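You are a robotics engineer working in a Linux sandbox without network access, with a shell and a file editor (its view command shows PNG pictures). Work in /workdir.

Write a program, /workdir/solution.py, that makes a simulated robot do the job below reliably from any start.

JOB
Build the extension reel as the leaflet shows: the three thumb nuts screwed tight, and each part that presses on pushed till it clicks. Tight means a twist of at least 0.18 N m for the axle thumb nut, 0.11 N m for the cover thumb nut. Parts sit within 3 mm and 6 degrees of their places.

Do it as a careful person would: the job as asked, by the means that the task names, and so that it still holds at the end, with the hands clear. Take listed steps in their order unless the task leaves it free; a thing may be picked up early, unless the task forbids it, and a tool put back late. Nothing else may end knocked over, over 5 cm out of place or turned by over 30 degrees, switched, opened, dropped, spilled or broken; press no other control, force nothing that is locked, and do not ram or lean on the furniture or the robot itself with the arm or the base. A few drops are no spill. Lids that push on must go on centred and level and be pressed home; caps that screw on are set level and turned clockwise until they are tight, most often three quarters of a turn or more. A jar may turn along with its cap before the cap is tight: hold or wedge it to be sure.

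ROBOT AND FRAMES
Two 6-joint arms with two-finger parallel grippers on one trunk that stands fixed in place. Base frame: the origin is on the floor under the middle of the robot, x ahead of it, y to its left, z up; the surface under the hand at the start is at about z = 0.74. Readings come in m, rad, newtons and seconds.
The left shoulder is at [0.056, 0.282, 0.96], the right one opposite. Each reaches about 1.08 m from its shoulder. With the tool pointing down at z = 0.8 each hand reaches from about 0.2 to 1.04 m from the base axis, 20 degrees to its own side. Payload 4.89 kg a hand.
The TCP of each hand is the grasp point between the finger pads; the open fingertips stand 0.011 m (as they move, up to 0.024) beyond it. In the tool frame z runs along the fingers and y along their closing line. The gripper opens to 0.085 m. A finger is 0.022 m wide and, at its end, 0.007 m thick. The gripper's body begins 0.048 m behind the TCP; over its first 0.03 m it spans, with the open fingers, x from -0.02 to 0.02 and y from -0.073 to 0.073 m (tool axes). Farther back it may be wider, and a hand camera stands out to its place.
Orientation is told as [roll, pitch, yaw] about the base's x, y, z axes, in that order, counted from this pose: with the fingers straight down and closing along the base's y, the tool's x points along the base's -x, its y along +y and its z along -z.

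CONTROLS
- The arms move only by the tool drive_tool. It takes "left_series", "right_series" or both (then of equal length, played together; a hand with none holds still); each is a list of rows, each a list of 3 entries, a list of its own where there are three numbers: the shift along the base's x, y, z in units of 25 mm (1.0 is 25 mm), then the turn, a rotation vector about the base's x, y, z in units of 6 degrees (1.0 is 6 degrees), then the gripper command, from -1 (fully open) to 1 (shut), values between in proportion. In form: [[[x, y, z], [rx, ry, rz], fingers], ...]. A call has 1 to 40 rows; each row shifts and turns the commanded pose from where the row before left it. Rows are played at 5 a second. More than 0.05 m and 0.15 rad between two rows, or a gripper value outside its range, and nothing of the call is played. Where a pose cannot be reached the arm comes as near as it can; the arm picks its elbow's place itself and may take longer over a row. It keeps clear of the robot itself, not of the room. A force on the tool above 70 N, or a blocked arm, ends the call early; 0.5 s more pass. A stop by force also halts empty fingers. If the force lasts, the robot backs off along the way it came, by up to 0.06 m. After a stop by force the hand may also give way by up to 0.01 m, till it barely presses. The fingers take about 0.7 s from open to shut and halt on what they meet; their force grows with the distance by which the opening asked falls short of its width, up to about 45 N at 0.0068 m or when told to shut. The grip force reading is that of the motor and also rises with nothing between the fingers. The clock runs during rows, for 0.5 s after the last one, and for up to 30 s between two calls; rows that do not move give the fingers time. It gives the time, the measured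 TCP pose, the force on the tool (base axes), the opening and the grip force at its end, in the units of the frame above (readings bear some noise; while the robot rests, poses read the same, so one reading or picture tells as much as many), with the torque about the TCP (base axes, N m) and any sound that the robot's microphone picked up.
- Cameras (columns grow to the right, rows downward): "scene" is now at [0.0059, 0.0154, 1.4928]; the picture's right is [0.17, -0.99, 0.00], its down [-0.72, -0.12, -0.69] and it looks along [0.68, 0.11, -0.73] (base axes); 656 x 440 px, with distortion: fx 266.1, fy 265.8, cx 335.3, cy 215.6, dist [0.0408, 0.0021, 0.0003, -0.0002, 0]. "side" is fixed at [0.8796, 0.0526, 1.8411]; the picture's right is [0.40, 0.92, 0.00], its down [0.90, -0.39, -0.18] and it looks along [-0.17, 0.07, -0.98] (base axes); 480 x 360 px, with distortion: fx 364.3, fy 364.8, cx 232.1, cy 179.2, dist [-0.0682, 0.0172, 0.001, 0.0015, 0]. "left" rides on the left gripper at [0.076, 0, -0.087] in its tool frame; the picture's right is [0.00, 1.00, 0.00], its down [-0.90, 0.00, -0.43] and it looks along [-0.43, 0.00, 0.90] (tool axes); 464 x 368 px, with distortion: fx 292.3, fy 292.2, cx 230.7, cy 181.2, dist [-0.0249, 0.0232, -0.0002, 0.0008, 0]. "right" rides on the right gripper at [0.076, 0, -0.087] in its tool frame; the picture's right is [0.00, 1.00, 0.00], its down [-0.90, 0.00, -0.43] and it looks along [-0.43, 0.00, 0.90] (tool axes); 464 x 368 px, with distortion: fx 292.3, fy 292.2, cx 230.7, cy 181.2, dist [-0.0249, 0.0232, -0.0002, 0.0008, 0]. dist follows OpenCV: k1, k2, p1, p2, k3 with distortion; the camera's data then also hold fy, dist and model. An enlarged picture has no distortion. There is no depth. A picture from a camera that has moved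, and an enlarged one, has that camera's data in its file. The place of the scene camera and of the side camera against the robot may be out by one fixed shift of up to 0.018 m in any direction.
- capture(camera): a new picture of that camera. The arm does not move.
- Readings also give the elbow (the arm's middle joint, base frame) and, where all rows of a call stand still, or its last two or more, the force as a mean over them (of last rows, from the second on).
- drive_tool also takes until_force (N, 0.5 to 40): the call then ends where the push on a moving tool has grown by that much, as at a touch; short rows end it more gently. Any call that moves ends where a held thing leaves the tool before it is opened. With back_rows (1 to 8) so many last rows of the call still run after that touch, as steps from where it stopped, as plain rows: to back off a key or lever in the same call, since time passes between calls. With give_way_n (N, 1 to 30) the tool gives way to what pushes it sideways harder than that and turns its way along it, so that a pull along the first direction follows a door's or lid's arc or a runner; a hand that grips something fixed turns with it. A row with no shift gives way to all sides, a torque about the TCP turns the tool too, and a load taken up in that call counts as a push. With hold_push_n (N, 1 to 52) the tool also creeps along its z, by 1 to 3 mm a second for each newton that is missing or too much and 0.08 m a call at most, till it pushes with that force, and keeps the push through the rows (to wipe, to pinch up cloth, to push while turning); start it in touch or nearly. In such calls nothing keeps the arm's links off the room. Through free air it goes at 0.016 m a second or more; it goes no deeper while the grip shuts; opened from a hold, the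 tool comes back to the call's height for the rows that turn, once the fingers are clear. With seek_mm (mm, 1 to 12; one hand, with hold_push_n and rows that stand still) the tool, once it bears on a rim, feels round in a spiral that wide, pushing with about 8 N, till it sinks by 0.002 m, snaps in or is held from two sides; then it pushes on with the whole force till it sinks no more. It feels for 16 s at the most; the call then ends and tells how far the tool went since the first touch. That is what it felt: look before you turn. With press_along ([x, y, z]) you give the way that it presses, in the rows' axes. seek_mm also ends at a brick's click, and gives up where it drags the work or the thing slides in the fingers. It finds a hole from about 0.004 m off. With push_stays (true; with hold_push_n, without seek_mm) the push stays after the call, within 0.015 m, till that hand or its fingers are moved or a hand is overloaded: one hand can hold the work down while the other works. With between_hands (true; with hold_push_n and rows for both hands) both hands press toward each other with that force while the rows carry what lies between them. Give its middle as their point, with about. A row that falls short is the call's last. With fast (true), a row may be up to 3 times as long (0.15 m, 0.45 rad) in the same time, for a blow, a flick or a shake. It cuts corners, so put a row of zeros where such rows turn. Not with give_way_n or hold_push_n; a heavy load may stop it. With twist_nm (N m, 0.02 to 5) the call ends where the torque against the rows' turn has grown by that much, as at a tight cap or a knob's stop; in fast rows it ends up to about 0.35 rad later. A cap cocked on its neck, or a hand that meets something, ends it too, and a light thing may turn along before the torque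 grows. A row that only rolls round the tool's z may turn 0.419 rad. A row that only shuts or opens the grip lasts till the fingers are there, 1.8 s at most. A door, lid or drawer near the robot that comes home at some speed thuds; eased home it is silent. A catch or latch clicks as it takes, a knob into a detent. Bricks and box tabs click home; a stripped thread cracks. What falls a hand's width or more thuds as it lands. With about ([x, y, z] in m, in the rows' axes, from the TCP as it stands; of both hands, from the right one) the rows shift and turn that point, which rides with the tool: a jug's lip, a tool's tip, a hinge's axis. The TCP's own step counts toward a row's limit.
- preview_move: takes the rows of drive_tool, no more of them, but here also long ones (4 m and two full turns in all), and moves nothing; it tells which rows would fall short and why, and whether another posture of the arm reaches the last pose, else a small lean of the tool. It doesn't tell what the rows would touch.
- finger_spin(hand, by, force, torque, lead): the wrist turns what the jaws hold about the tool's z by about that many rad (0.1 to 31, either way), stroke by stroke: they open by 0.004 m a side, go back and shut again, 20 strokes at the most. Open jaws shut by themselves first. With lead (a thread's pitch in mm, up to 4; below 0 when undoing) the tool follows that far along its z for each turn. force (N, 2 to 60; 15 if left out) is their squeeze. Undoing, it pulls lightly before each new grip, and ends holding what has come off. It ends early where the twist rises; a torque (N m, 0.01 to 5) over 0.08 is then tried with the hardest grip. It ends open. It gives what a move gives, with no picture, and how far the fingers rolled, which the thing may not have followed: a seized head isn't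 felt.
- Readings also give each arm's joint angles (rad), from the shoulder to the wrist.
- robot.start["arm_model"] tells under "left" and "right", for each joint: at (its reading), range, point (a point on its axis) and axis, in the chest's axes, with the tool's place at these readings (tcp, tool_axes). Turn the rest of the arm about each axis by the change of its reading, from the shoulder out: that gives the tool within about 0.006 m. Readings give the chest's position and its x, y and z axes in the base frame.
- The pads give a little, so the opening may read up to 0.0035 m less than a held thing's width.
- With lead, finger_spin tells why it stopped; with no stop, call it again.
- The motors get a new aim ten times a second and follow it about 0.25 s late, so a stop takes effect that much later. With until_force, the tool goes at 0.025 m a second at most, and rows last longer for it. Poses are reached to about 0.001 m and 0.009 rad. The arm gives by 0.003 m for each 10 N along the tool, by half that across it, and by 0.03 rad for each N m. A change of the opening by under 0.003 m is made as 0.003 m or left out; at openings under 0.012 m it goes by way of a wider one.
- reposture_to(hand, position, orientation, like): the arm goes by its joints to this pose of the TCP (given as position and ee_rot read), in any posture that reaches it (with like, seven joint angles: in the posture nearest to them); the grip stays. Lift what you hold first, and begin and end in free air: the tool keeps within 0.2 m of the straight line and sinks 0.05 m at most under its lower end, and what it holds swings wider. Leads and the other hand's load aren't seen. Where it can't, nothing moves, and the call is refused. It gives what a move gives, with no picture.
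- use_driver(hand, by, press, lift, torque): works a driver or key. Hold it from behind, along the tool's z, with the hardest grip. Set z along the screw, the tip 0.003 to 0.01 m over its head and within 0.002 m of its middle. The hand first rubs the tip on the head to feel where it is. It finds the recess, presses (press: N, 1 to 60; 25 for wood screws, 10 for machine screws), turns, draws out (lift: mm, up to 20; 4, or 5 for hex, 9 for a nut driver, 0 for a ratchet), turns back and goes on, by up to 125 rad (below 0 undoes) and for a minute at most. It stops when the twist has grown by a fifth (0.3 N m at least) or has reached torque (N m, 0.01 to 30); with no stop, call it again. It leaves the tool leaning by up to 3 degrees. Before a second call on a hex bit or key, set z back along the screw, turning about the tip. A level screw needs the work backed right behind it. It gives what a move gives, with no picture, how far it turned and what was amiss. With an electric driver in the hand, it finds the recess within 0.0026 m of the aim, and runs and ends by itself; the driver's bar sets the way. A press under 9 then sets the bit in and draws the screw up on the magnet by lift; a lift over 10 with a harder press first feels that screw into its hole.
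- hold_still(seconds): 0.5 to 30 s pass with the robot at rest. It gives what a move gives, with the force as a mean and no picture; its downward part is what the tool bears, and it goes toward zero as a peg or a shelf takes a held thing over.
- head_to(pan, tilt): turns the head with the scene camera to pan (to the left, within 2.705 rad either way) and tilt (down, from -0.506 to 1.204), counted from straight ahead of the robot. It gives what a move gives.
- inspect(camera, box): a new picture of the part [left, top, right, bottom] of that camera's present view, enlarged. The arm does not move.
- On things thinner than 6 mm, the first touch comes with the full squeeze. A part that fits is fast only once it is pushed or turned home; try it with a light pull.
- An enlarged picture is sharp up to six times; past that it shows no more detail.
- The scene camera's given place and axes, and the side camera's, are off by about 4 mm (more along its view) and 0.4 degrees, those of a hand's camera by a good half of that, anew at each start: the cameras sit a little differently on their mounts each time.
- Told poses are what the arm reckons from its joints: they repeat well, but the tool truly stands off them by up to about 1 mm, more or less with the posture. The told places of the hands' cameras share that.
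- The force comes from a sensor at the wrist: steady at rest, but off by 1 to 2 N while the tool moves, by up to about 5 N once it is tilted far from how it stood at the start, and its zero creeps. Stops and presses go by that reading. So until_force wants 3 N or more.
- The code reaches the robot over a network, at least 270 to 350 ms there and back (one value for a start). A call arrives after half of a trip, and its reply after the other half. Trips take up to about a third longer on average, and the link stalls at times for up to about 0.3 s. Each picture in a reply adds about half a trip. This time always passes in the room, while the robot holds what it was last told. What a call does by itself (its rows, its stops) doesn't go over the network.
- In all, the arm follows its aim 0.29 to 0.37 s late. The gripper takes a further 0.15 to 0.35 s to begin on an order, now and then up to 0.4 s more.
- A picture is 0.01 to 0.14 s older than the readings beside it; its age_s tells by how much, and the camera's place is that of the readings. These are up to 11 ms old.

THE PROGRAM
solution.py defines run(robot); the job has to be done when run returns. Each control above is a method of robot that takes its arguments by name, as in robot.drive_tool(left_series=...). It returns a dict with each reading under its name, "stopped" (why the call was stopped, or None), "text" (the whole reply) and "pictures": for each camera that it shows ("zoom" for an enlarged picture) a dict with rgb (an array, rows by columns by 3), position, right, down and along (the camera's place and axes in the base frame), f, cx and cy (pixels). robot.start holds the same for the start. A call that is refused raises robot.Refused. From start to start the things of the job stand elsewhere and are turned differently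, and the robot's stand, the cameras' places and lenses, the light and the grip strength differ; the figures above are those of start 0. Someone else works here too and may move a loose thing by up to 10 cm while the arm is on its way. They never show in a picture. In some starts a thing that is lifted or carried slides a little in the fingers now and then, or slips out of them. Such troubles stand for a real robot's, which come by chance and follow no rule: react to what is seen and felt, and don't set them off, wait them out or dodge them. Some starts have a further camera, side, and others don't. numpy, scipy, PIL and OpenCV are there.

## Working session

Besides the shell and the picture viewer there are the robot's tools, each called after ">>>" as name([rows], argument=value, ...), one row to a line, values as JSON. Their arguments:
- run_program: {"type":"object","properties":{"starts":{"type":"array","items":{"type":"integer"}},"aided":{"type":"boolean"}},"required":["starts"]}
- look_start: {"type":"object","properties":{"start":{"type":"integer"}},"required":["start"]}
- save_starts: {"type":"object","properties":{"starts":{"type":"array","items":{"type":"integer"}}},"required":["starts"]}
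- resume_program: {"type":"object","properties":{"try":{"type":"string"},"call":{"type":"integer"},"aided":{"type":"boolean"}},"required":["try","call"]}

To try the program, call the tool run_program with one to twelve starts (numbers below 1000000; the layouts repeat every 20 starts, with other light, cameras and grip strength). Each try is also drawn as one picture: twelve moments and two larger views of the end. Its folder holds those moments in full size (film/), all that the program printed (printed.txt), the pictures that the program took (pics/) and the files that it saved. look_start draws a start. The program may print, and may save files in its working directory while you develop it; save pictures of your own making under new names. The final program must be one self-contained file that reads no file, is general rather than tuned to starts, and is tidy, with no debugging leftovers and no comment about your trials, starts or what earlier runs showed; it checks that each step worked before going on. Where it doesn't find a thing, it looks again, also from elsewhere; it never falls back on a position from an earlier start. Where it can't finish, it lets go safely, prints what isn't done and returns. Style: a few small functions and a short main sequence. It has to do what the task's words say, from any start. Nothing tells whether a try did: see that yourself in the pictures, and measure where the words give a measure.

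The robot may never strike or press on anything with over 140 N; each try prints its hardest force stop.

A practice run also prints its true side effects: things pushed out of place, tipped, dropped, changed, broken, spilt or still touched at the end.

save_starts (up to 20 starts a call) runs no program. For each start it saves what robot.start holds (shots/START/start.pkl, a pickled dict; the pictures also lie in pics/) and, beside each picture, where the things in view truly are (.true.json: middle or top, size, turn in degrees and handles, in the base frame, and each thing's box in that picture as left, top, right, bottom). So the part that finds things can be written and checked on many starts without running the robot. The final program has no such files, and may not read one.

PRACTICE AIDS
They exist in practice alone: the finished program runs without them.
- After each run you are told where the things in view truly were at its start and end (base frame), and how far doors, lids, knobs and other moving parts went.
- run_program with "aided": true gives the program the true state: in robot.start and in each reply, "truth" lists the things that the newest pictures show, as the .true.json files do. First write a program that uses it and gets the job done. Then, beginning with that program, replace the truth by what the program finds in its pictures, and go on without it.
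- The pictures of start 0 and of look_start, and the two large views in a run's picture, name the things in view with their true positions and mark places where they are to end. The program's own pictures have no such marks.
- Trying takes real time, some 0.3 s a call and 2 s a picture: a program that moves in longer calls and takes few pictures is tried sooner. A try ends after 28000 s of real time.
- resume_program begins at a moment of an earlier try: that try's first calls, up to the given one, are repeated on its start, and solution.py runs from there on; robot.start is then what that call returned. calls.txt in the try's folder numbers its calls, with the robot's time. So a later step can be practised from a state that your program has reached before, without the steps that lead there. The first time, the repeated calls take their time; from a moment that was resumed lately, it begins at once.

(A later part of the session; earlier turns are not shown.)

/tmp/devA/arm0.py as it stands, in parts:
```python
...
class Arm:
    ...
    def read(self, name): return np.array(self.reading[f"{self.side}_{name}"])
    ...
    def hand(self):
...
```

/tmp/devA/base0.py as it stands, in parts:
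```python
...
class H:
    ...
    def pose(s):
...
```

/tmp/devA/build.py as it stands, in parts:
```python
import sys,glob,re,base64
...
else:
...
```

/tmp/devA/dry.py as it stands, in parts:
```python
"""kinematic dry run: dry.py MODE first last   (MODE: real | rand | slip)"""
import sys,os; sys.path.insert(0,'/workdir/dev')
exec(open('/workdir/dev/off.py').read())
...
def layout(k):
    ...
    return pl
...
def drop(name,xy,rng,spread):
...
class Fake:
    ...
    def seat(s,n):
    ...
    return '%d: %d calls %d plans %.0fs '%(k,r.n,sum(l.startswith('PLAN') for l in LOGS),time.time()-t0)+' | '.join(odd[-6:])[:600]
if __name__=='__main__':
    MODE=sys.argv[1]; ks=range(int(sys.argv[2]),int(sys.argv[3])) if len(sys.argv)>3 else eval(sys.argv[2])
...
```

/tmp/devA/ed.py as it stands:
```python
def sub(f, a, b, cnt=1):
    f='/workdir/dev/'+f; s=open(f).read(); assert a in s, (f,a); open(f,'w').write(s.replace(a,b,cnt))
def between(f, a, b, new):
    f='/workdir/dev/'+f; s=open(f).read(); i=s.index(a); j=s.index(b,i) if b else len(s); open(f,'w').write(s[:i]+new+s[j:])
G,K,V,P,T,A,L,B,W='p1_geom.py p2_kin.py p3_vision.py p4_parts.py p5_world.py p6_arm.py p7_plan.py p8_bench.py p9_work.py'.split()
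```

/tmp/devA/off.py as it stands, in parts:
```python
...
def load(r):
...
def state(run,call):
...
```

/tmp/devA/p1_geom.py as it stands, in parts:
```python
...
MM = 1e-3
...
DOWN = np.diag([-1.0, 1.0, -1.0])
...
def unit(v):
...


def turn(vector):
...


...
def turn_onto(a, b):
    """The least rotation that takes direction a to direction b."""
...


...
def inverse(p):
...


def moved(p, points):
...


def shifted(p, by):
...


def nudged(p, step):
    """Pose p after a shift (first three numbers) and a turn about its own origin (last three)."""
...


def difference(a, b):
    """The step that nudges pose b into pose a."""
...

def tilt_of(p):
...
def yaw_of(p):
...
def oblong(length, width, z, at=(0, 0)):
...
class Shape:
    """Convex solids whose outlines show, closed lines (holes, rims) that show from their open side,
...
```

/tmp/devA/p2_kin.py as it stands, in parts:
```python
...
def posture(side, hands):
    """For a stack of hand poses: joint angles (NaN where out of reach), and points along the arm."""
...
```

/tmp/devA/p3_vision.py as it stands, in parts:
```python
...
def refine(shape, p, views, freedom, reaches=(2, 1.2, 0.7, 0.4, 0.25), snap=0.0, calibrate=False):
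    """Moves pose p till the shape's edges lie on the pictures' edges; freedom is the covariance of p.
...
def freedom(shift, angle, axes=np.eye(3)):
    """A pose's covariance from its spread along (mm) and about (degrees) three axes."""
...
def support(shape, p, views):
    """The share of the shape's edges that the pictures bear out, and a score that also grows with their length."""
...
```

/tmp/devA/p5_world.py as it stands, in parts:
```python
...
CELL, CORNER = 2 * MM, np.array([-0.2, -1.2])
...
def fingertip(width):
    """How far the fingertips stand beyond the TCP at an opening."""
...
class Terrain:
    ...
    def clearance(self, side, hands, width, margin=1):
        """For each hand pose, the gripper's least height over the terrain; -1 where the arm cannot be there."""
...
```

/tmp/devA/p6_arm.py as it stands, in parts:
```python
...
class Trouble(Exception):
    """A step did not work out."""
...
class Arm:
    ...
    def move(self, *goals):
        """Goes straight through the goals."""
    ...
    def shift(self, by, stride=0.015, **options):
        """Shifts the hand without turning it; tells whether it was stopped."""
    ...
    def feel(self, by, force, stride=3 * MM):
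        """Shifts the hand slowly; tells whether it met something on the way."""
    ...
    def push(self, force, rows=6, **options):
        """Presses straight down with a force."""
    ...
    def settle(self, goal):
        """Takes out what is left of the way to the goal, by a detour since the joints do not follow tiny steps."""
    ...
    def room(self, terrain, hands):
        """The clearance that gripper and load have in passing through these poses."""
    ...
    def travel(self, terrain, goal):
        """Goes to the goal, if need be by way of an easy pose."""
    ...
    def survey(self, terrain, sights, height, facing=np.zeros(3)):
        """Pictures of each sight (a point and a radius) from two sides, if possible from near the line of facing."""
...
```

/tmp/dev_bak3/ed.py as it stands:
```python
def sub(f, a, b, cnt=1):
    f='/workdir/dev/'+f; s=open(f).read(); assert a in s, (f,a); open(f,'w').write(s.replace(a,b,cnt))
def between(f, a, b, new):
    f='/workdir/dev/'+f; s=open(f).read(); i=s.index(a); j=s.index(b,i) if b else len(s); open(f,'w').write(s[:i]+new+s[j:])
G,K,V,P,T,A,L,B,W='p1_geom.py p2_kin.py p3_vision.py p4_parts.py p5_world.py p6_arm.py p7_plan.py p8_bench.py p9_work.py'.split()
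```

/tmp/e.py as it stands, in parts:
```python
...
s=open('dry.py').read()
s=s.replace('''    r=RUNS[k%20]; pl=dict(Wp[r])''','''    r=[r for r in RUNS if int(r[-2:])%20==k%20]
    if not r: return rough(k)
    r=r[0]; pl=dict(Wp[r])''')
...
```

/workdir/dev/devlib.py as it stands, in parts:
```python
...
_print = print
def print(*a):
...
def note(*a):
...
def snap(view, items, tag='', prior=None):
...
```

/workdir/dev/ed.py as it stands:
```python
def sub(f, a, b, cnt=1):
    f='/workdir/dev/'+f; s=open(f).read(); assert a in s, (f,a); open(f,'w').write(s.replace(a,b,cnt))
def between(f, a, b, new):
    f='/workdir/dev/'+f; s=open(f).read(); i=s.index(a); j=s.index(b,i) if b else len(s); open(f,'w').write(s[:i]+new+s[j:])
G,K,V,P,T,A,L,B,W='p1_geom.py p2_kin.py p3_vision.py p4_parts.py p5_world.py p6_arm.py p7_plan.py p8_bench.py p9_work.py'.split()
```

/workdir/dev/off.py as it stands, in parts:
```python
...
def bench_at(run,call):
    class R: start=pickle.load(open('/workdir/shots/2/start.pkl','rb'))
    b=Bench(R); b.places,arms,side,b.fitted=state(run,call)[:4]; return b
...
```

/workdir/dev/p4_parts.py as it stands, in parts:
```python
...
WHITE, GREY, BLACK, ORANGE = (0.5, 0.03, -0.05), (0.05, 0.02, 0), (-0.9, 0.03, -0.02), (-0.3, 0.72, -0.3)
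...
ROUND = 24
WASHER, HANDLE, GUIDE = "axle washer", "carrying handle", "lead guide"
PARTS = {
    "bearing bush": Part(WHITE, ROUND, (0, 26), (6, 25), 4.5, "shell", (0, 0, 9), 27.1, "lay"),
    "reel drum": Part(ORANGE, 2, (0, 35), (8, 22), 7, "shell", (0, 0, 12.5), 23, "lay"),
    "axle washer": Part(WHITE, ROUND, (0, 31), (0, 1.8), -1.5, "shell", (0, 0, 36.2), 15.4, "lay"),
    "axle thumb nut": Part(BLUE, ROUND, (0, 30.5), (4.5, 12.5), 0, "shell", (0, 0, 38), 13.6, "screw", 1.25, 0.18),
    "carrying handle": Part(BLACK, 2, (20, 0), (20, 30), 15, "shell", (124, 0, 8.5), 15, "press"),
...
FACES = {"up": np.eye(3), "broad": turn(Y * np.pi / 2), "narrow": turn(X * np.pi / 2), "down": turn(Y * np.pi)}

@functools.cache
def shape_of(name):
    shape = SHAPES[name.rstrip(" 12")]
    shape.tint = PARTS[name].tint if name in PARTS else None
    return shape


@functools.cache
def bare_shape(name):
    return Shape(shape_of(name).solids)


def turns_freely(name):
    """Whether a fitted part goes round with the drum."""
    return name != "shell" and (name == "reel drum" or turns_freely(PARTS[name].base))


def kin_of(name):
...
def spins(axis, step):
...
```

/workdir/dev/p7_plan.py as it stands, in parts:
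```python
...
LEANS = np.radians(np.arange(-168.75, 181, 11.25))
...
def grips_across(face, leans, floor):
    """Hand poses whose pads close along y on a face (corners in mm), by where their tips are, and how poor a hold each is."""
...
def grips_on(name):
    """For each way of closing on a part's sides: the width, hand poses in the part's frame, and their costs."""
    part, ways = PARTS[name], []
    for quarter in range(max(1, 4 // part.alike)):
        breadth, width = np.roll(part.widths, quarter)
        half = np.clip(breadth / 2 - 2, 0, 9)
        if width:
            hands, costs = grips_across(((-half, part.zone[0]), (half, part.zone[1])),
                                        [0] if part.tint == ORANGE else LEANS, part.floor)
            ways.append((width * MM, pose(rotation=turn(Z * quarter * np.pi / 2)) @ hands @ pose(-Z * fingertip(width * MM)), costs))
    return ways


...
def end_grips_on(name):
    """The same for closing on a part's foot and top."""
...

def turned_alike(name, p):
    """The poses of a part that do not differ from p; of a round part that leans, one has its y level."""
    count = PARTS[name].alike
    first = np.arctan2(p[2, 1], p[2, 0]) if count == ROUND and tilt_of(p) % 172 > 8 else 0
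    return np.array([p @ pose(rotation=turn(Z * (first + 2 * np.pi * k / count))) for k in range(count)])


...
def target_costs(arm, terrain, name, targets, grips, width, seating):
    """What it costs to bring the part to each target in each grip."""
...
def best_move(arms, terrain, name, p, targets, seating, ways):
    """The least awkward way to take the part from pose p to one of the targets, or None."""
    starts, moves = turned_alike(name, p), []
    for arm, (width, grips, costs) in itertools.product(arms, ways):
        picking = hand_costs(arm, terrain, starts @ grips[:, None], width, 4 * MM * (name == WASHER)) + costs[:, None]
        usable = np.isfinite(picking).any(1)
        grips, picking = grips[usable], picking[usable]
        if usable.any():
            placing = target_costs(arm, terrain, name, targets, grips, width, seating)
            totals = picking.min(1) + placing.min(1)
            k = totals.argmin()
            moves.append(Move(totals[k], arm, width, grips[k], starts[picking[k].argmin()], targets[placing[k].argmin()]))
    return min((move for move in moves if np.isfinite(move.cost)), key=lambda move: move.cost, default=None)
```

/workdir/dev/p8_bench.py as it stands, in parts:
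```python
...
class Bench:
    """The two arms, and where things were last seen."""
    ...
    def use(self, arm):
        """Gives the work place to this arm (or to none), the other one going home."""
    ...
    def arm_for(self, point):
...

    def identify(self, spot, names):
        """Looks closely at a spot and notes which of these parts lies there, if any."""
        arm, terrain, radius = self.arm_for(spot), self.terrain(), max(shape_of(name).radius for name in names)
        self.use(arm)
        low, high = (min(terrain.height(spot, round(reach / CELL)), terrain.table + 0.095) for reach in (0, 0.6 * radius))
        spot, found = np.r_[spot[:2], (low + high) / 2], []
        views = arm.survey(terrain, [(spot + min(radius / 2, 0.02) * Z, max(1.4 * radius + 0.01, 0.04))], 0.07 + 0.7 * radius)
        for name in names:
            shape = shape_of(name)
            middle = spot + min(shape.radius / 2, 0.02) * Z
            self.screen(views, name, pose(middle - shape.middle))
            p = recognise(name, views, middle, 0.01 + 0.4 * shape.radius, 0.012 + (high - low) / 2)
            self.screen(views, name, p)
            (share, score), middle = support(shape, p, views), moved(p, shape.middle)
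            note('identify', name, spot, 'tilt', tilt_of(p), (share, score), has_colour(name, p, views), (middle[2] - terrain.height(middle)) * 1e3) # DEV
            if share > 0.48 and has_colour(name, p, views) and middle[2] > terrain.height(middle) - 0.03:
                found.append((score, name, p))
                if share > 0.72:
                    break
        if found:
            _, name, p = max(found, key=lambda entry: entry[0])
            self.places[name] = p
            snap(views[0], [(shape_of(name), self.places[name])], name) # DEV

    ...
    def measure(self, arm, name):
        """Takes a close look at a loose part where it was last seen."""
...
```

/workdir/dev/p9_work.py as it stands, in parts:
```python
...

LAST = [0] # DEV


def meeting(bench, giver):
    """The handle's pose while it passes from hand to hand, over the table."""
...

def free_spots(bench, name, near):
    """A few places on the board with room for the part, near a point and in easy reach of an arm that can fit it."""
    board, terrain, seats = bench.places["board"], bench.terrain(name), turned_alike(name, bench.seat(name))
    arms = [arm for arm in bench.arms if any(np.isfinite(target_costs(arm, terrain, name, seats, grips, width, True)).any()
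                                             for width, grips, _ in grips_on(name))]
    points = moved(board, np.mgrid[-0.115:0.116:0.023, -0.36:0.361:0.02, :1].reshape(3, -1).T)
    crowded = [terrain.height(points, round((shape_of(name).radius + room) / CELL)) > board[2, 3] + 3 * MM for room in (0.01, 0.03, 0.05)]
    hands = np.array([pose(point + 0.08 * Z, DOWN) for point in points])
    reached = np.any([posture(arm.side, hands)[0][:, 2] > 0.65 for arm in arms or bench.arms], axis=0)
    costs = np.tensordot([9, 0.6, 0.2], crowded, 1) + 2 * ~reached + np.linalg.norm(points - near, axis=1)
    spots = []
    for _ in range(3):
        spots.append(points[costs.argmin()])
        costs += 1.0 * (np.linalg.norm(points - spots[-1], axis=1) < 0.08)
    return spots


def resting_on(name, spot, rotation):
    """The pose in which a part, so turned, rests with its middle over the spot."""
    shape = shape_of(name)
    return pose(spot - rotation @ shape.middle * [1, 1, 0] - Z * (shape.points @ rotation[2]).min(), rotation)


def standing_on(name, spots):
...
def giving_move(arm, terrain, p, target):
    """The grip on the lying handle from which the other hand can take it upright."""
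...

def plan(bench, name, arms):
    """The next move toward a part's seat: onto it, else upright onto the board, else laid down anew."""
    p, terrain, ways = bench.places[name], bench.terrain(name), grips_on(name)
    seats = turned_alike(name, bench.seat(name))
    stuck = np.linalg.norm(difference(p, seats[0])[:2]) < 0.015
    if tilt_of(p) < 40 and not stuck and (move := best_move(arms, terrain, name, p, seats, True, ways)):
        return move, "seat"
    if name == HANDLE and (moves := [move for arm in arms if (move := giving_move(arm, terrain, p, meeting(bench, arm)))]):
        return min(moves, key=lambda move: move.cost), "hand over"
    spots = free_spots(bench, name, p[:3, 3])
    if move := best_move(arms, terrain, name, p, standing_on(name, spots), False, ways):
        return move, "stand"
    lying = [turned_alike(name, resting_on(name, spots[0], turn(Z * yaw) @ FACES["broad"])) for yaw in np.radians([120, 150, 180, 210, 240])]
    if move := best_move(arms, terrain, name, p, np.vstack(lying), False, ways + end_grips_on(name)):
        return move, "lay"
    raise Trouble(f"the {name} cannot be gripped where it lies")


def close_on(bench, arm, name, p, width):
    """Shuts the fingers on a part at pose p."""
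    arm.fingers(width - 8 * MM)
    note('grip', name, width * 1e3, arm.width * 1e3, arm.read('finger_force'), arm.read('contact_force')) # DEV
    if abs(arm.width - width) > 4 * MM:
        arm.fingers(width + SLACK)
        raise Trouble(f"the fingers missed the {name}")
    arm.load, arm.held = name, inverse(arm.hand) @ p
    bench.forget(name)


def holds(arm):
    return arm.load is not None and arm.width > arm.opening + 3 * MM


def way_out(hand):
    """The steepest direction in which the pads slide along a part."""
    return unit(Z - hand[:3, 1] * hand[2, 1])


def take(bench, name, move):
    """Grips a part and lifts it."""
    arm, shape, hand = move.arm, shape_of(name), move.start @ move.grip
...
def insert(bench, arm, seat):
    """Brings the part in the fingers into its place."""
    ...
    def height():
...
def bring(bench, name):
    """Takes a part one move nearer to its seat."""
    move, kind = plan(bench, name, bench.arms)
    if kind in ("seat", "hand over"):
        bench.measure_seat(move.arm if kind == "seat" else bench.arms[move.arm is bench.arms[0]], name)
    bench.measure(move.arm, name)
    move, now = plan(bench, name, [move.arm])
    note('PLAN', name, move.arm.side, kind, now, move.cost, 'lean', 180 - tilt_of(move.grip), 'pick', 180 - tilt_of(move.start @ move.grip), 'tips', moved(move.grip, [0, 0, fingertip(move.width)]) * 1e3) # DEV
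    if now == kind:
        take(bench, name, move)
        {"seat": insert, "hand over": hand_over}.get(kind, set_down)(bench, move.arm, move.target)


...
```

View /workdir/a.png

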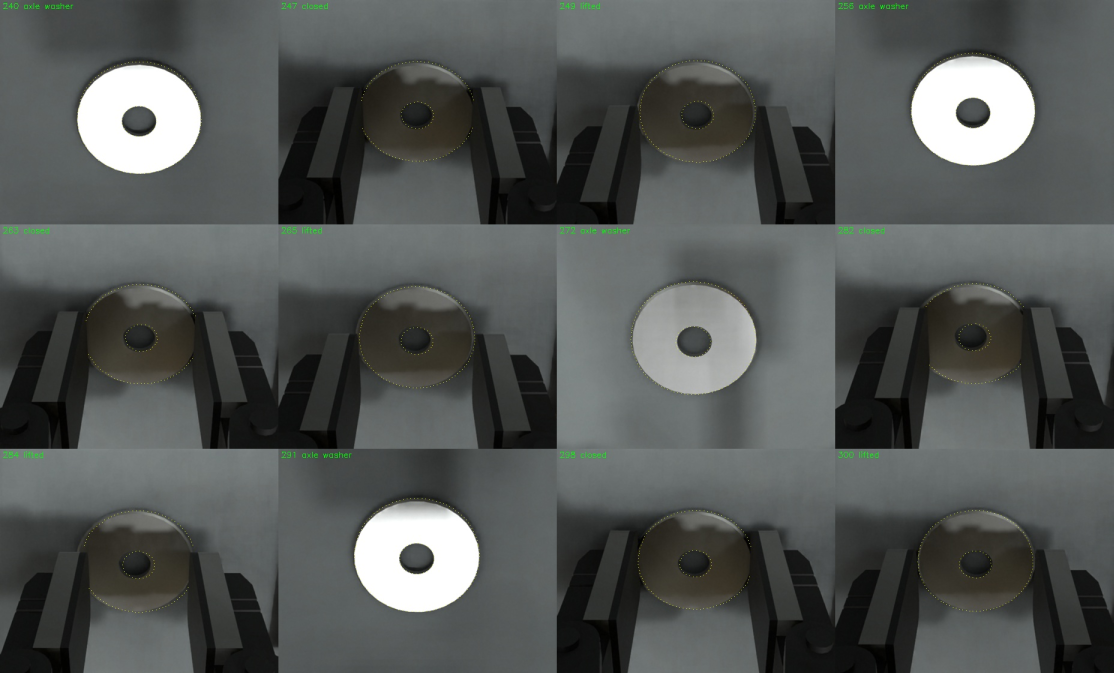

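```bash
cd /workdir && for r in runs/014* runs/016* runs/017*; do echo -n "$(basename $r) grips $(grep -c ' grip ' $r/notes.txt): "; awk '/ grip /{n++; name=$4" "$5} /drive_tool.*left the tool/{printf "#%d %s %s; ", n, name, (match($0,/row [0-9]+/)?substr($0,RSTART,RLENGTH):"")}' $r/notes.txt; echo; done; cd dev; python3 - <<'EOF'
from off import *
for r in sorted(glob.glob('/workdir/runs/017*')):
    p=state(os.path.basename(r),0)[0]['board']; print(r[-2:],p[:3,3]*1e3,round(np.degrees(yaw_of(p)),2), moved(p,[-.15,.4,0])*1e3)
EOF
```

```text
014_start20 grips 6: 
014_start22 grips 5: 
014_start23 grips 5: 
014_start24 grips 5: 
016_start40 grips 27: 
016_start41 grips 9: 
016_start43 grips 16: 
016_start46 grips 30: #5 axle thumb row 17; #11 cover thumb row 4; #16 reset button row 20; 
016_start48 grips 16: #2 bearing bush row 10; #16 lead guide row 4; 
016_start50 grips 11: #10 reel drum row 4; #11 reel drum row 12; 
016_start55 grips 37: 
016_start59 grips 70: 
017_start61 grips 29: 
017_start62 grips 31: #4 reel drum row 4; #30 socket module row 4; 
017_start64 grips 31: 
017_start65 grips 29: 
017_start66 grips 28: 
017_start67 grips 27: 
017_start68 grips 13: #6 axle washer row 4; #7 axle washer row 7; 
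017_start69 grips 31: 
017_start71 grips 27: 
017_start73 grips 66: 
017_start74 grips 27: 
017_start75 grips 34: 
61 [747.   -20.13 751.58] 0.06 [596.59 379.72 751.75]
62 [697.73 -68.35 753.01] 0.48 [544.38 330.38 752.87]
64 [747.57  32.05 752.95] 0.15 [596.5  431.64 752.88]
65 [647.3  -18.25 752.07] 0.2 [495.91 381.23 751.91]
66 [796.81  31.99 752.82] -0.11 [647.6  432.29 752.72]
67 [696.79  79.01 752.21] 0.06 [546.41 478.87 752.15]
68 [746.53 -70.93 751.48] -0.14 [597.48 329.43 751.63]
69 [697.42 -21.07 751.94] -0.12 [548.27 379.25 751.71]
71 [697.33  30.1  751.  ] -0.06 [547.75 430.25 750.81]
73 [746.24 -18.62 752.16] 0.11 [595.5  381.1  752.06]
74 [697.51  28.28 752.11] -0.08 [548.07 428.49 752.02]
75 [796.81 -18.13 752.22] 0.08 [646.28 381.67 752.18]
```

```bash
cd /workdir/dev && cat > mc.py <<'EOF'
"""drop Monte Carlo on the planner alone: mc.py first last [part]"""
import sys; sys.path.insert(0,'/workdir/dev')
src=open('/workdir/dev/dry.py').read(); exec(src[:src.index("if __name__")])
class R0: start=pickle.load(open('/workdir/shots/2/start.pkl','rb'))
def setup(k,only=None):
    global TRUE
    rng=np.random.default_rng(k); TRUE=layout(k%20); names=list(PARTS); name=only or names[(k//20)%13]
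    b=Bench(R0); b.places=TRUE; TRUE['shell']=nudged(TRUE['shell'],np.r_[rng.normal(size=2)*.006,0,0,0,rng.normal()*.1])
    for n in names[:names.index(name)]: TRUE[n]=b.seat(n); b.fitted.append(n)
    t=rng.uniform(0,1.05); xy=TRUE[name][:2,3]*(1-t)+b.seat(name)[:2,3]*t
    TRUE[name]=drop(name,xy,rng,.03)
    return b,name
def case(k):
    b,name=setup(k,ONLY); first=b.places[name]; kinds=[]
    for i in range(6):
        try: m,kind=plan(b,name,b.arms)
        except Trouble: kinds.append('X'); break
        kinds.append(kind)
        if kind in('seat','hand over'): break
        b.places[name]=m.target
    rel=inverse(b.places['shell'])@first; mid=moved(rel,shape_of(name).middle)*1e3
    return k,name,kinds,mid.round().tolist(),round(np.hypot(*mid[:2])),round(tilt_of(first))
if __name__=='__main__':
    ONLY=sys.argv[3] if len(sys.argv)>3 else None
    res=Pool(2).map(case,range(int(sys.argv[1]),int(sys.argv[2])),5)
    import collections
    for n in PARTS:
        rs=[r for r in res if r[1]==n]; bad=[r for r in rs if r[2][-1] not in('seat','hand over')]
        if rs: _print(n,len(bad),'/',len(rs),dict(collections.Counter('-'.join(x[:2] for x in r[2]) for r in rs)))
        for r in bad[:12]: _print('     ',r[0],''.join(x[0] for x in r[2]),r[3:])
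EOF
sed -i 's/ + costs\[:, None\]$/ + costs[:, None]/; s/, width, 4 \* MM \* (name == WASHER)) + costs/, width) + costs/' p7_plan.py; time OMP_NUM_THREADS=1 timeout 570 python3 mc.py 0 520
```

```text
bearing bush 3 / 40 {'se': 10, 'X': 3, 'st-se': 20, 'la-st-se': 7}
      1 X ([43.0, 32.0, 22.0], 53, 180)
      14 X ([26.0, 20.0, 22.0], 32, 180)
      265 X ([-18.0, 49.0, 22.0], 52, 180)
reel drum 0 / 40 {'se': 39, 'st-se': 1}
axle washer 40 / 40 {'X': 40}
      40 X ([-11.0, 309.0, 1.0], 310, 0)
      41 X ([-66.0, 98.0, 1.0], 118, 0)
      42 X ([46.0, 118.0, 1.0], 127, 0)
      43 X ([-9.0, 115.0, 1.0], 115, 0)
      44 X ([6.0, 142.0, 1.0], 142, 0)
      45 X ([23.0, 115.0, 1.0], 117, 0)
      46 X ([-2.0, 124.0, 1.0], 124, 0)
      47 X ([-58.0, 288.0, 1.0], 294, 0)
      48 X ([31.0, 121.0, 1.0], 125, 0)
      49 X ([19.0, 123.0, 1.0], 125, 0)
      50 X ([88.0, -119.0, 1.0], 148, 0)
      51 X ([26.0, 243.0, 1.0], 245, 0)
axle thumb nut 20 / 40 {'X': 20, 'se': 10, 'st-se': 8, 'la-st-se': 2}
      60 X ([24.0, -25.0, 22.0], 35, 180)
      61 X ([32.0, -14.0, 30.0], 34, 90)
      64 X ([-97.0, 266.0, 7.0], 284, 180)
      68 X ([-38.0, 148.0, 7.0], 153, 180)
      70 X ([-29.0, 23.0, 30.0], 38, 90)
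      72 X ([-34.0, 351.0, 7.0], 353, 180)
      74 X ([-3.0, 119.0, 7.0], 119, 180)
      78 X ([10.0, 33.0, 30.0], 35, 90)
      320 X ([-22.0, 27.0, 22.0], 35, 180)
      321 X ([-8.0, 35.0, 30.0], 36, 90)
      322 X ([-123.0, 103.0, 7.0], 161, 180)
      326 X ([18.0, 28.0, 30.0], 33, 90)
carrying handle 26 / 40 {'ha': 11, 'X': 26, 'la-ha': 3}
      81 X ([190.0, -172.0, -2.0], 256, 180)
      82 X ([47.0, 127.0, 10.0], 135, 180)
      83 X ([-2.0, -253.0, 14.0], 253, 180)
      84 X ([-44.0, -163.0, 10.0], 169, 180)
      87 X ([-49.0, -117.0, 10.0], 127, 90)
      88 X ([61.0, -97.0, 10.0], 114, 90)
      89 X ([17.0, -479.0, -2.0], 479, 180)
      90 X ([-92.0, -193.0, 10.0], 214, 180)
      91 X ([25.0, -252.0, 14.0], 253, 180)
      92 X ([196.0, -306.0, 10.0], 363, 180)
      95 X ([-12.0, -114.0, 10.0], 115, 90)
      96 X ([76.0, -100.0, 10.0], 126, 90)
lead guide 1 / 40 {'st-se': 17, 'se': 11, 'la-st-se': 11, 'X': 1}
      111 X ([-8.0, 133.0, 11.0], 133, 90)
drum cover 0 / 40 {'se': 39, 'st-se': 1}
cover thumb nut 1 3 / 40 {'la-st-se': 11, 'se': 10, 'st-se': 15, 'X': 3, 'la-la-st-se': 1}
      146 X ([-73.0, -257.0, 12.0], 267, 180)
      153 X ([47.0, -26.0, 70.0], 53, 180)
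      157 X ([144.0, -177.0, 12.0], 229, 180)
cover thumb nut 2 5 / 40 {'la-la-st-se': 1, 'X': 5, 'st-se': 14, 'la-st-se': 14, 'se': 6}
      161 X ([-103.0, -291.0, 12.0], 308, 180)
      172 X ([-113.0, -240.0, 12.0], 265, 180)
      420 X ([82.0, -209.0, 12.0], 224, 180)
      431 X ([-82.0, -144.0, 12.0], 166, 180)
      437 X ([8.0, -41.0, 70.0], 42, 180)
thermal cutout 2 / 40 {'la-st-se': 10, 'la-la-st-se': 2, 'st-se': 20, 'se': 6, 'X': 2}
      450 X ([212.0, -218.0, 2.0], 304, 180)
      457 X ([-19.0, -121.0, 10.0], 122, 90)
reset button 11 / 40 {'la-st-se': 10, 'X': 7, 'se': 7, 'la-la-la-la-la-la': 4, 'st-se': 11, 'la-la-st-se': 1}
      201 X ([12.0, -102.0, 7.0], 103, 90)
      202 X ([44.0, -15.0, 65.0], 47, 0)
      207 llllll ([91.0, -133.0, 7.0], 161, 90)
      208 llllll ([90.0, -110.0, 7.0], 142, 90)
      212 X ([-18.0, 38.0, 65.0], 42, 0)
      214 X ([23.0, 49.0, 65.0], 54, 90)
      216 llllll ([22.0, -53.0, 65.0], 57, 180)
      462 X ([22.0, 38.0, 65.0], 44, 0)
      466 X ([-21.0, 46.0, 65.0], 50, 180)
      476 X ([146.0, -223.0, -5.0], 266, 90)
      477 llllll ([52.0, -33.0, 65.0], 61, 180)
crank grip 0 / 40 {'la-st-se': 19, 'se': 6, 'st-se': 15}
socket module 3 / 40 {'la-st-se': 11, 'st-se': 20, 'se': 6, 'X': 3}
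      255 X ([-90.0, 83.0, 14.0], 123, 180)
      507 X ([25.0, 126.0, 23.0], 129, 90)
      518 X ([-22.0, 125.0, 14.0], 127, 180)
real	8m0.602s
user	15m1.086s
sys	0m5.535s
```

```bash
cd /workdir/dev && rm -rf /tmp/dev_bak4 && cp -r /workdir/dev /tmp/dev_bak4 && cat > /tmp/e4.py <<'EOF'
import sys; sys.path.insert(0,'/workdir/dev')
from ed import *
sub(L,'''            hands, costs = grips_across(((-half, part.zone[0]), (half, part.zone[1])),
                                        [0] if part.tint == ORANGE else LEANS, part.floor)
''','''            hands, costs = grips_across(((-half, part.zone[0]), (half, part.zone[1])), leans, part.floor)
''')
sub(L,'''    part, ways = PARTS[name], []
    for quarter''','''    part, ways = PARTS[name], []
    leans = [0] if part.tint == ORANGE else LEANS[np.abs(LEANS) < (1.6 if part.floor > 0 else 4)]
    for quarter''')
sub(L,'''def turned_alike(''','''@functools.cache
def spare_grips_on(name):
    """The same for holds that only serve to move a part or turn it over: by a peg of the handle, or by the widest rim."""
    points = shape_of(name).points / MM
    radii = np.hypot(*points[:, :2].T)
    if name == HANDLE:
        width, frame = 8.9 * MM, pose([0, 45 * MM, 15 * MM], FACES["down"])
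        hands, costs = grips_across(((-3, 2), (3, 14)), LEANS[np.abs(LEANS) < 1.2], 0.5)
    elif PARTS[name].alike == ROUND and name != WASHER:
        width, frame, rim = 2 * radii.max() * MM, pose(), points[radii > radii.max() - 0.3, 2]
        hands, costs = grips_across(((0, rim.min()), (0, rim.max())), LEANS, -99)
    else:
        return []
    return [(width, frame @ hands @ pose(-Z * fingertip(width)), costs + 0.5)]


def turned_alike(''')
between(W,"def free_spots","def resting_on",'''def crowding(terrain, name, points, level, rooms):
    """For each of these widths of room around a part: whether something higher than the level is within it at each point."""
    return np.array([terrain.height(points, round((shape_of(name).radius + room) / CELL)) > level + 3 * MM for room in rooms])


def board_points(bench):
    return moved(bench.places["board"], np.mgrid[-0.115:0.116:0.023, -0.36:0.361:0.02, :1].reshape(3, -1).T)


def in_easy_reach(arms, points):
    hands = np.array([pose(point + 0.08 * Z, DOWN) for point in points])
    return np.any([posture(arm.side, hands)[0][:, 2] > 0.65 for arm in arms], axis=0)


def free_spots(bench, name, near):
    """Places on the board in reach of an arm that can fit the part: two with room for it near a point, then the roomiest."""
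    points, terrain, seats = board_points(bench), bench.terrain(name), turned_alike(name, bench.seat(name))
    arms = [arm for arm in bench.arms if any(np.isfinite(target_costs(arm, terrain, name, seats, grips, width, True)).any()
                                             for width, grips, _ in grips_on(name))]
    crowded = crowding(terrain, name, points, points[0, 2], (0.01, 0.03, 0.05, 0.07, 0.1))
    costs = [9, 0.6, 0.2] @ crowded[:3] + 2 * ~in_easy_reach(arms or bench.arms, points)
    distances = np.linalg.norm(points - near, axis=1)
    nearest = points[np.argmin(costs + distances)]
    second = points[np.argmin(costs + distances + (np.linalg.norm(points - nearest, axis=1) < 0.08))]
    return nearest, second, points[np.argmin(costs + [0.2, 0.2] @ crowded[3:] + 0.2 * distances + np.abs(points[:, 0] - 0.66))]


''')
between(W,"def plan(","def close_on",'''def plan(bench, name, arms):
    """The next move toward a part's seat: onto it, else upright onto the board, else onto its side, else out into the open."""
    p, terrain, ways = bench.places[name], bench.terrain(name), grips_on(name)
    seats = turned_alike(name, bench.seat(name))
    stuck = np.linalg.norm(difference(p, seats[0])[:2]) < 0.015
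    if tilt_of(p) < 40 and not stuck and (move := best_move(arms, terrain, name, p, seats, True, ways)):
        return move, "seat"
    if name == HANDLE and (moves := [move for arm in arms if (move := giving_move(arm, terrain, p, meeting(bench, arm)))]):
        return min(moves, key=lambda move: move.cost), "hand over"
    spots = free_spots(bench, name, p[:3, 3])
    if move := best_move(arms, terrain, name, p, standing_on(name, spots), False, ways):
        return move, "stand"
    sides = [turn(Z * yaw) @ turn(Y * tilt) @ spin for yaw in np.radians(np.arange(90, 271, 30))
             for tilt in (1.57, 1.8) for spin in spins(Z, 180 if name == HANDLE else 90)]
    for kind, rotations in (("lay", sides), ("shift", spins(Z, 30) @ p[:3, :3])):
        targets = np.array([resting_on(name, spots[-1], rotation) for rotation in rotations])
        if move := best_move(arms, terrain, name, p, targets, False, ways + end_grips_on(name) + spare_grips_on(name)):
            return move, kind
    return None, "slide"


def sliding_way(bench, name):
    """Points on the clearest way along which to drag a part: the washer onto a corner of the board, others to more room."""
    shape, p, terrain, board = shape_of(name), bench.places[name], bench.terrain(name), bench.places["board"]
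    start, foot = moved(p, shape.middle), moved(p, shape.points)[:, 2].min()
    if name == WASHER:
        corners = moved(board, oblong(300 - 2 * LEDGE, 800 - 2 * LEDGE, 0))
        stops, goals = np.repeat([start, *board_points(bench)], 4, axis=0), np.tile(corners, (len(board_points(bench)) + 1, 1))
        costs = 0.3 * (terrain.height(goals, 20) > foot + 3 * MM)
    else:
        stops = goals = start + [turn(Z * yaw) @ X * far for yaw in np.radians(np.arange(0, 360, 20)) for far in (0.015, 0.03, 0.05)]
        costs = [0.3, 0.2, 0.1] @ crowding(terrain, name, goals, foot, (0.005, 0.015, 0.03)) + (terrain.height(goals) < foot - 3 * MM)
    ways = np.concatenate([np.linspace(start + 0 * stops, stops, 40, axis=1), np.linspace(stops, goals, 40, axis=1)], axis=1)
    steps = np.linalg.norm(np.diff(ways[..., :2], axis=1), axis=2)
    blocked = np.tensordot([30, 3], [terrain.height(ways[:, 1:], cells) > foot + 3 * MM for cells in (3, 9)], 1)
    return ways[np.argmin(costs + (steps * (0.3 + blocked)).sum(1) + 2 * ~in_easy_reach(bench.arms, goals))]


def slide(bench, name):
    """Drags a part that cannot be gripped where it lies, by pressing the fingertips on its top."""
    way = sliding_way(bench, name)
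    arm = bench.arm_for(way[-1])
    if name == WASHER:
        bench.find_corner(arm, way[-1])
    bench.measure(arm, name)
    way, p, terrain = sliding_way(bench, name), bench.places[name], bench.terrain(name)
    way[:, 2] = moved(p, shape_of(name).points)[:, 2].max() + fingertip(0)
    hands = max((np.array([pose(point, spin @ DOWN) for point in way]) for spin in spins(Z, 30)),
                key=lambda hands: min(terrain.clearance(arm.side, hands, 0).min(), MM) - 1e-4 * abs(yaw_of(hands[0] @ pose(rotation=DOWN))))
    note('SLIDE', name, arm.side, way[[0, 39, -1]] * 1e3, terrain.clearance(arm.side, hands, 0).min() * 1e3) # DEV
    if terrain.clearance(arm.side, hands, 0).min() < -2 * MM:
        raise Trouble(f"the {name} can be neither gripped nor dragged where it lies")
    arm.opening = 0.0
    arm.travel(bench.terrain(), shifted(hands[0], 0.03 * Z))
    arm.settle(shifted(hands[0], 0.03 * Z))
    if not arm.feel(-0.04 * Z, 3, 2 * MM):
        raise Trouble(f"the {name} is not where it was")
    arm.push(6, 3)
    for goal in way[39], way[-1]:
        arm.shift((goal - arm.hand[:3, 3]) * [1, 1, 0], 8 * MM, hold_push_n=6, press_along=[0, 0, -1])
        note('  slid', (arm.hand[:3, 3] - goal) * 1e3, arm.read('contact_force')) # DEV
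    turned = bench.places["board"] if name == WASHER else p
    bench.places[name] = pose(p[:3, 3] + (arm.hand[:3, 3] - way[0]) * [1, 1, 0], turned[:3, :3])
    arm.shift(0.05 * Z)


''')
sub(W,'''    move, kind = plan(bench, name, bench.arms)
''','''    move, kind = plan(bench, name, bench.arms)
    if kind == "slide":
        return slide(bench, name)
''')
sub(W,"    note('PLAN', name,","    if move: note('PLAN', name,")
sub(W,'''LAST = [0] # DEV
''','''LEDGE = 3.7     # how far (mm) the washer's middle stays inside the board's edges when it overhangs a corner
LAST = [0] # DEV
''')
sub(B,'''    def identify(''','''    def find_corner(self, arm, near):
        """Takes a close look at the corner of the board that is near a point."""
        self.use(arm)
        board = self.places["board"]
        signs = np.sign(moved(inverse(board), near)) * [1, 1, 0]
        shape, corner = Shape([], [oblong(80, 80, 0, -40 * signs)]), board @ pose(signs * [0.15, 0.4, 0])
        views = arm.survey(self.terrain(), [(corner[:3, 3], 0.035)], 0.07)
        seen = refine(shape, corner, views, freedom((3, 3, 0.3), (0.01, 0.01, 0.3)), snap=3 * MM)
        note('corner', difference(seen, corner)[:3] * 1e3, support(shape, seen, views)) # DEV
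        snap(views[0], [(shape, seen)], 'corner') # DEV
        self.places["board"] = shifted(board, difference(seen, corner)[:3] * [1, 1, 0])

    def identify(''')
sub('mc.py',"""        if kind in('seat','hand over'): break
""","""        if kind in('seat','hand over'): break
        if kind=='slide':
            w=sliding_way(b,name); p=b.places[name]; t=b.terrain(name); arm=b.arm_for(w[-1]); w2=w.copy(); w2[:,2]=moved(p,shape_of(name).points)[:,2].max()+fingertip(0)
            if max(t.clearance(arm.side,np.array([pose(q,s@DOWN) for q in w2]),0).min() for s in spins(Z,30))<-.002: kinds.append('X'); break
            b.places[name]=pose(p[:3,3]+(w[-1]-w[0]+np.random.default_rng(k+i).normal(size=3)*.0004)*[1,1,0],(b.places['board'] if name==WASHER else p)[:3,:3]); continue
        if kind=='lay':
            R=m.target[:3,:3]; z=R[:,2]; R=turn_onto(z,unit(z*[1,1,0]))@R; m.target=resting_on(name,moved(m.target,shape_of(name).middle)*[1,1,0]+Z*b.places['board'][2,3],R)
""")
sub('mc.py',"''.join(x[0] for x in r[2])","'-'.join(x[:2] for x in r[2])")
sub('mc.py',"range(int(sys.argv[1]),int(sys.argv[2])),5)","eval(sys.argv[1]) if sys.argv[2]=='-' else range(int(sys.argv[1]),int(sys.argv[2])),2)")
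EOF
python3 /tmp/e4.py && python3 build.py dev && time OMP_NUM_THREADS=1 timeout 570 python3 mc.py "[1,14,265,*range(40,52),60,61,64,68,70,72,74,78,320,321,322,326,81,82,83,84,87,88,89,90,91,92,95,96,111,146,153,157,161,172,420,431,437,450,457,201,202,207,208,212,214,216,462,466,476,477,255,507,518]" -
```

```text
1897 lines
bearing bush 0 / 3 {'la-st-se': 3}
axle washer 5 / 12 {'sl-se': 7, 'sl-X': 5}
      41 sl-X ([-66.0, 98.0, 1.0], 118, 0)
      43 sl-X ([-9.0, 115.0, 1.0], 115, 0)
      45 sl-X ([23.0, 115.0, 1.0], 117, 0)
      46 sl-X ([-2.0, 124.0, 1.0], 124, 0)
      50 sl-X ([88.0, -119.0, 1.0], 148, 0)
axle thumb nut 5 / 12 {'sl-X': 4, 'la-st-se': 5, 'sl-la-st-se': 1, 'sl-sl-la-st-se': 1, 'sl-sl-X': 1}
      60 sl-X ([24.0, -25.0, 22.0], 35, 180)
      61 sl-X ([32.0, -14.0, 30.0], 34, 90)
      70 sl-X ([-29.0, 23.0, 30.0], 38, 90)
      320 sl-X ([-22.0, 27.0, 22.0], 35, 180)
      326 sl-sl-X ([18.0, 28.0, 30.0], 33, 90)
carrying handle 1 / 12 {'la-ha': 10, 'sl-la-ha': 1, 'sl-sl-sl-sl-sl-sl': 1}
      96 sl-sl-sl-sl-sl-sl ([76.0, -100.0, 10.0], 126, 90)
lead guide 0 / 1 {'la-st-se': 1}
cover thumb nut 1 0 / 3 {'la-st-se': 3}
cover thumb nut 2 0 / 5 {'la-st-se': 5}
thermal cutout 0 / 2 {'la-st-se': 2}
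reset button 3 / 11 {'sl-X': 3, 'la-st-se': 4, 'sl-la-la-st-se': 1, 'la-la-st-se': 1, 'sl-se': 1, 'sl-la-st-se': 1}
      201 sl-X ([12.0, -102.0, 7.0], 103, 90)
      202 sl-X ([44.0, -15.0, 65.0], 47, 0)
      212 sl-X ([-18.0, 38.0, 65.0], 42, 0)
socket module 0 / 3 {'la-st-se': 3}
real	1m18.095s
user	2m20.481s
sys	0m1.785s
```

```bash
cd /workdir/dev; ls; wc -l p*.py; cat build.py; ls ../runs
```

```text
arm0.py
base0.py
build.py
cal.pkl
collect.py
core.py
devlib.py
dry.py
ed.py
exp1.py
exp2.py
exp3.py
exp4.py
exp5.py
exp6.py
fits0.pkl
fits1.pkl
kin_test.py
lab.py
m1.py
m10.py
m2.py
m3.pkl
m3.py
m4.pkl
m4.py
m5.pkl
m5.py
m6.pkl
m6.py
m7.py
m8.py
m9.py
mc.py
measure.py
mont.py
n.sh
off.py
ortho.py
p1_geom.py
p2_kin.py
p3_vision.py
p4_parts.py
p5_world.py
p6_arm.py
p7_plan.py
p8_bench.py
p9_work.py
places.pkl
pp.py
q.sh
rec.py
show.py
sn.py
snaps.py
st.py
t.py
t1.py
t10.py
t11.py
t12.py
t13.py
t14.py
t15.py
t16.py
t2.py
t3.py
t4.py
t5.py
t6.py
t7.py
t8.py
t9.py
tc.py
ts.py
  187 p1_geom.py
   41 p2_kin.py
  168 p3_vision.py
  173 p4_parts.py
  115 p5_world.py
  197 p6_arm.py
  142 p7_plan.py
  283 p8_bench.py
  534 p9_work.py
   10 pp.py
 1850 total
import sys,glob,re,base64
# build.py final | build.py MAIN [state.pkl]
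src=''.join(open(f).read() for f in sorted(glob.glob('/workdir/dev/p[1-9]_*.py')))
if sys.argv[1]=='final': src=''.join(l for l in src.splitlines(True) if '# DEV' not in l)
else:
    src+=open('/workdir/dev/devlib.py').read()
    src+='\nSTATE=%r\n'%(base64.b64encode(open(sys.argv[2],'rb').read()) if len(sys.argv)>2 else None)
    src+='STATE_N=%s\n'%(re.findall(r'state_(\d+)',sys.argv[2])[0] if len(sys.argv)>2 else 0)
    src+='STOP=%r\n'%__import__('os').environ.get('STOP')
    if sys.argv[1]!='dev': src+=''.join(open('/workdir/dev/'+m+'.py').read() for m in sys.argv[1].split('+'))
open('/workdir/solution.py','w').write(src); compile(src,'solution.py','exec'); print(len(src.splitlines()),'lines')
002_start0
003_start0
004_start0
005_start12
006_start20
006_start26
007_start22
007_start23
007_start24
007_start28
007_start30
007_start35
007_start37
007_start39
008_start22
009_start22
010_start22
011_start22
012_start22
013_start22
014_start20
014_start22
014_start23
014_start24
015_start22
016_start40
016_start41
016_start43
016_start46
016_start48
016_start50
016_start55
016_start59
017_start61
017_start62
017_start64
017_start65
017_start66
017_start67
017_start68
017_start69
017_start71
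017_start73
017_start74
017_start75
018_start68
019_start68
```

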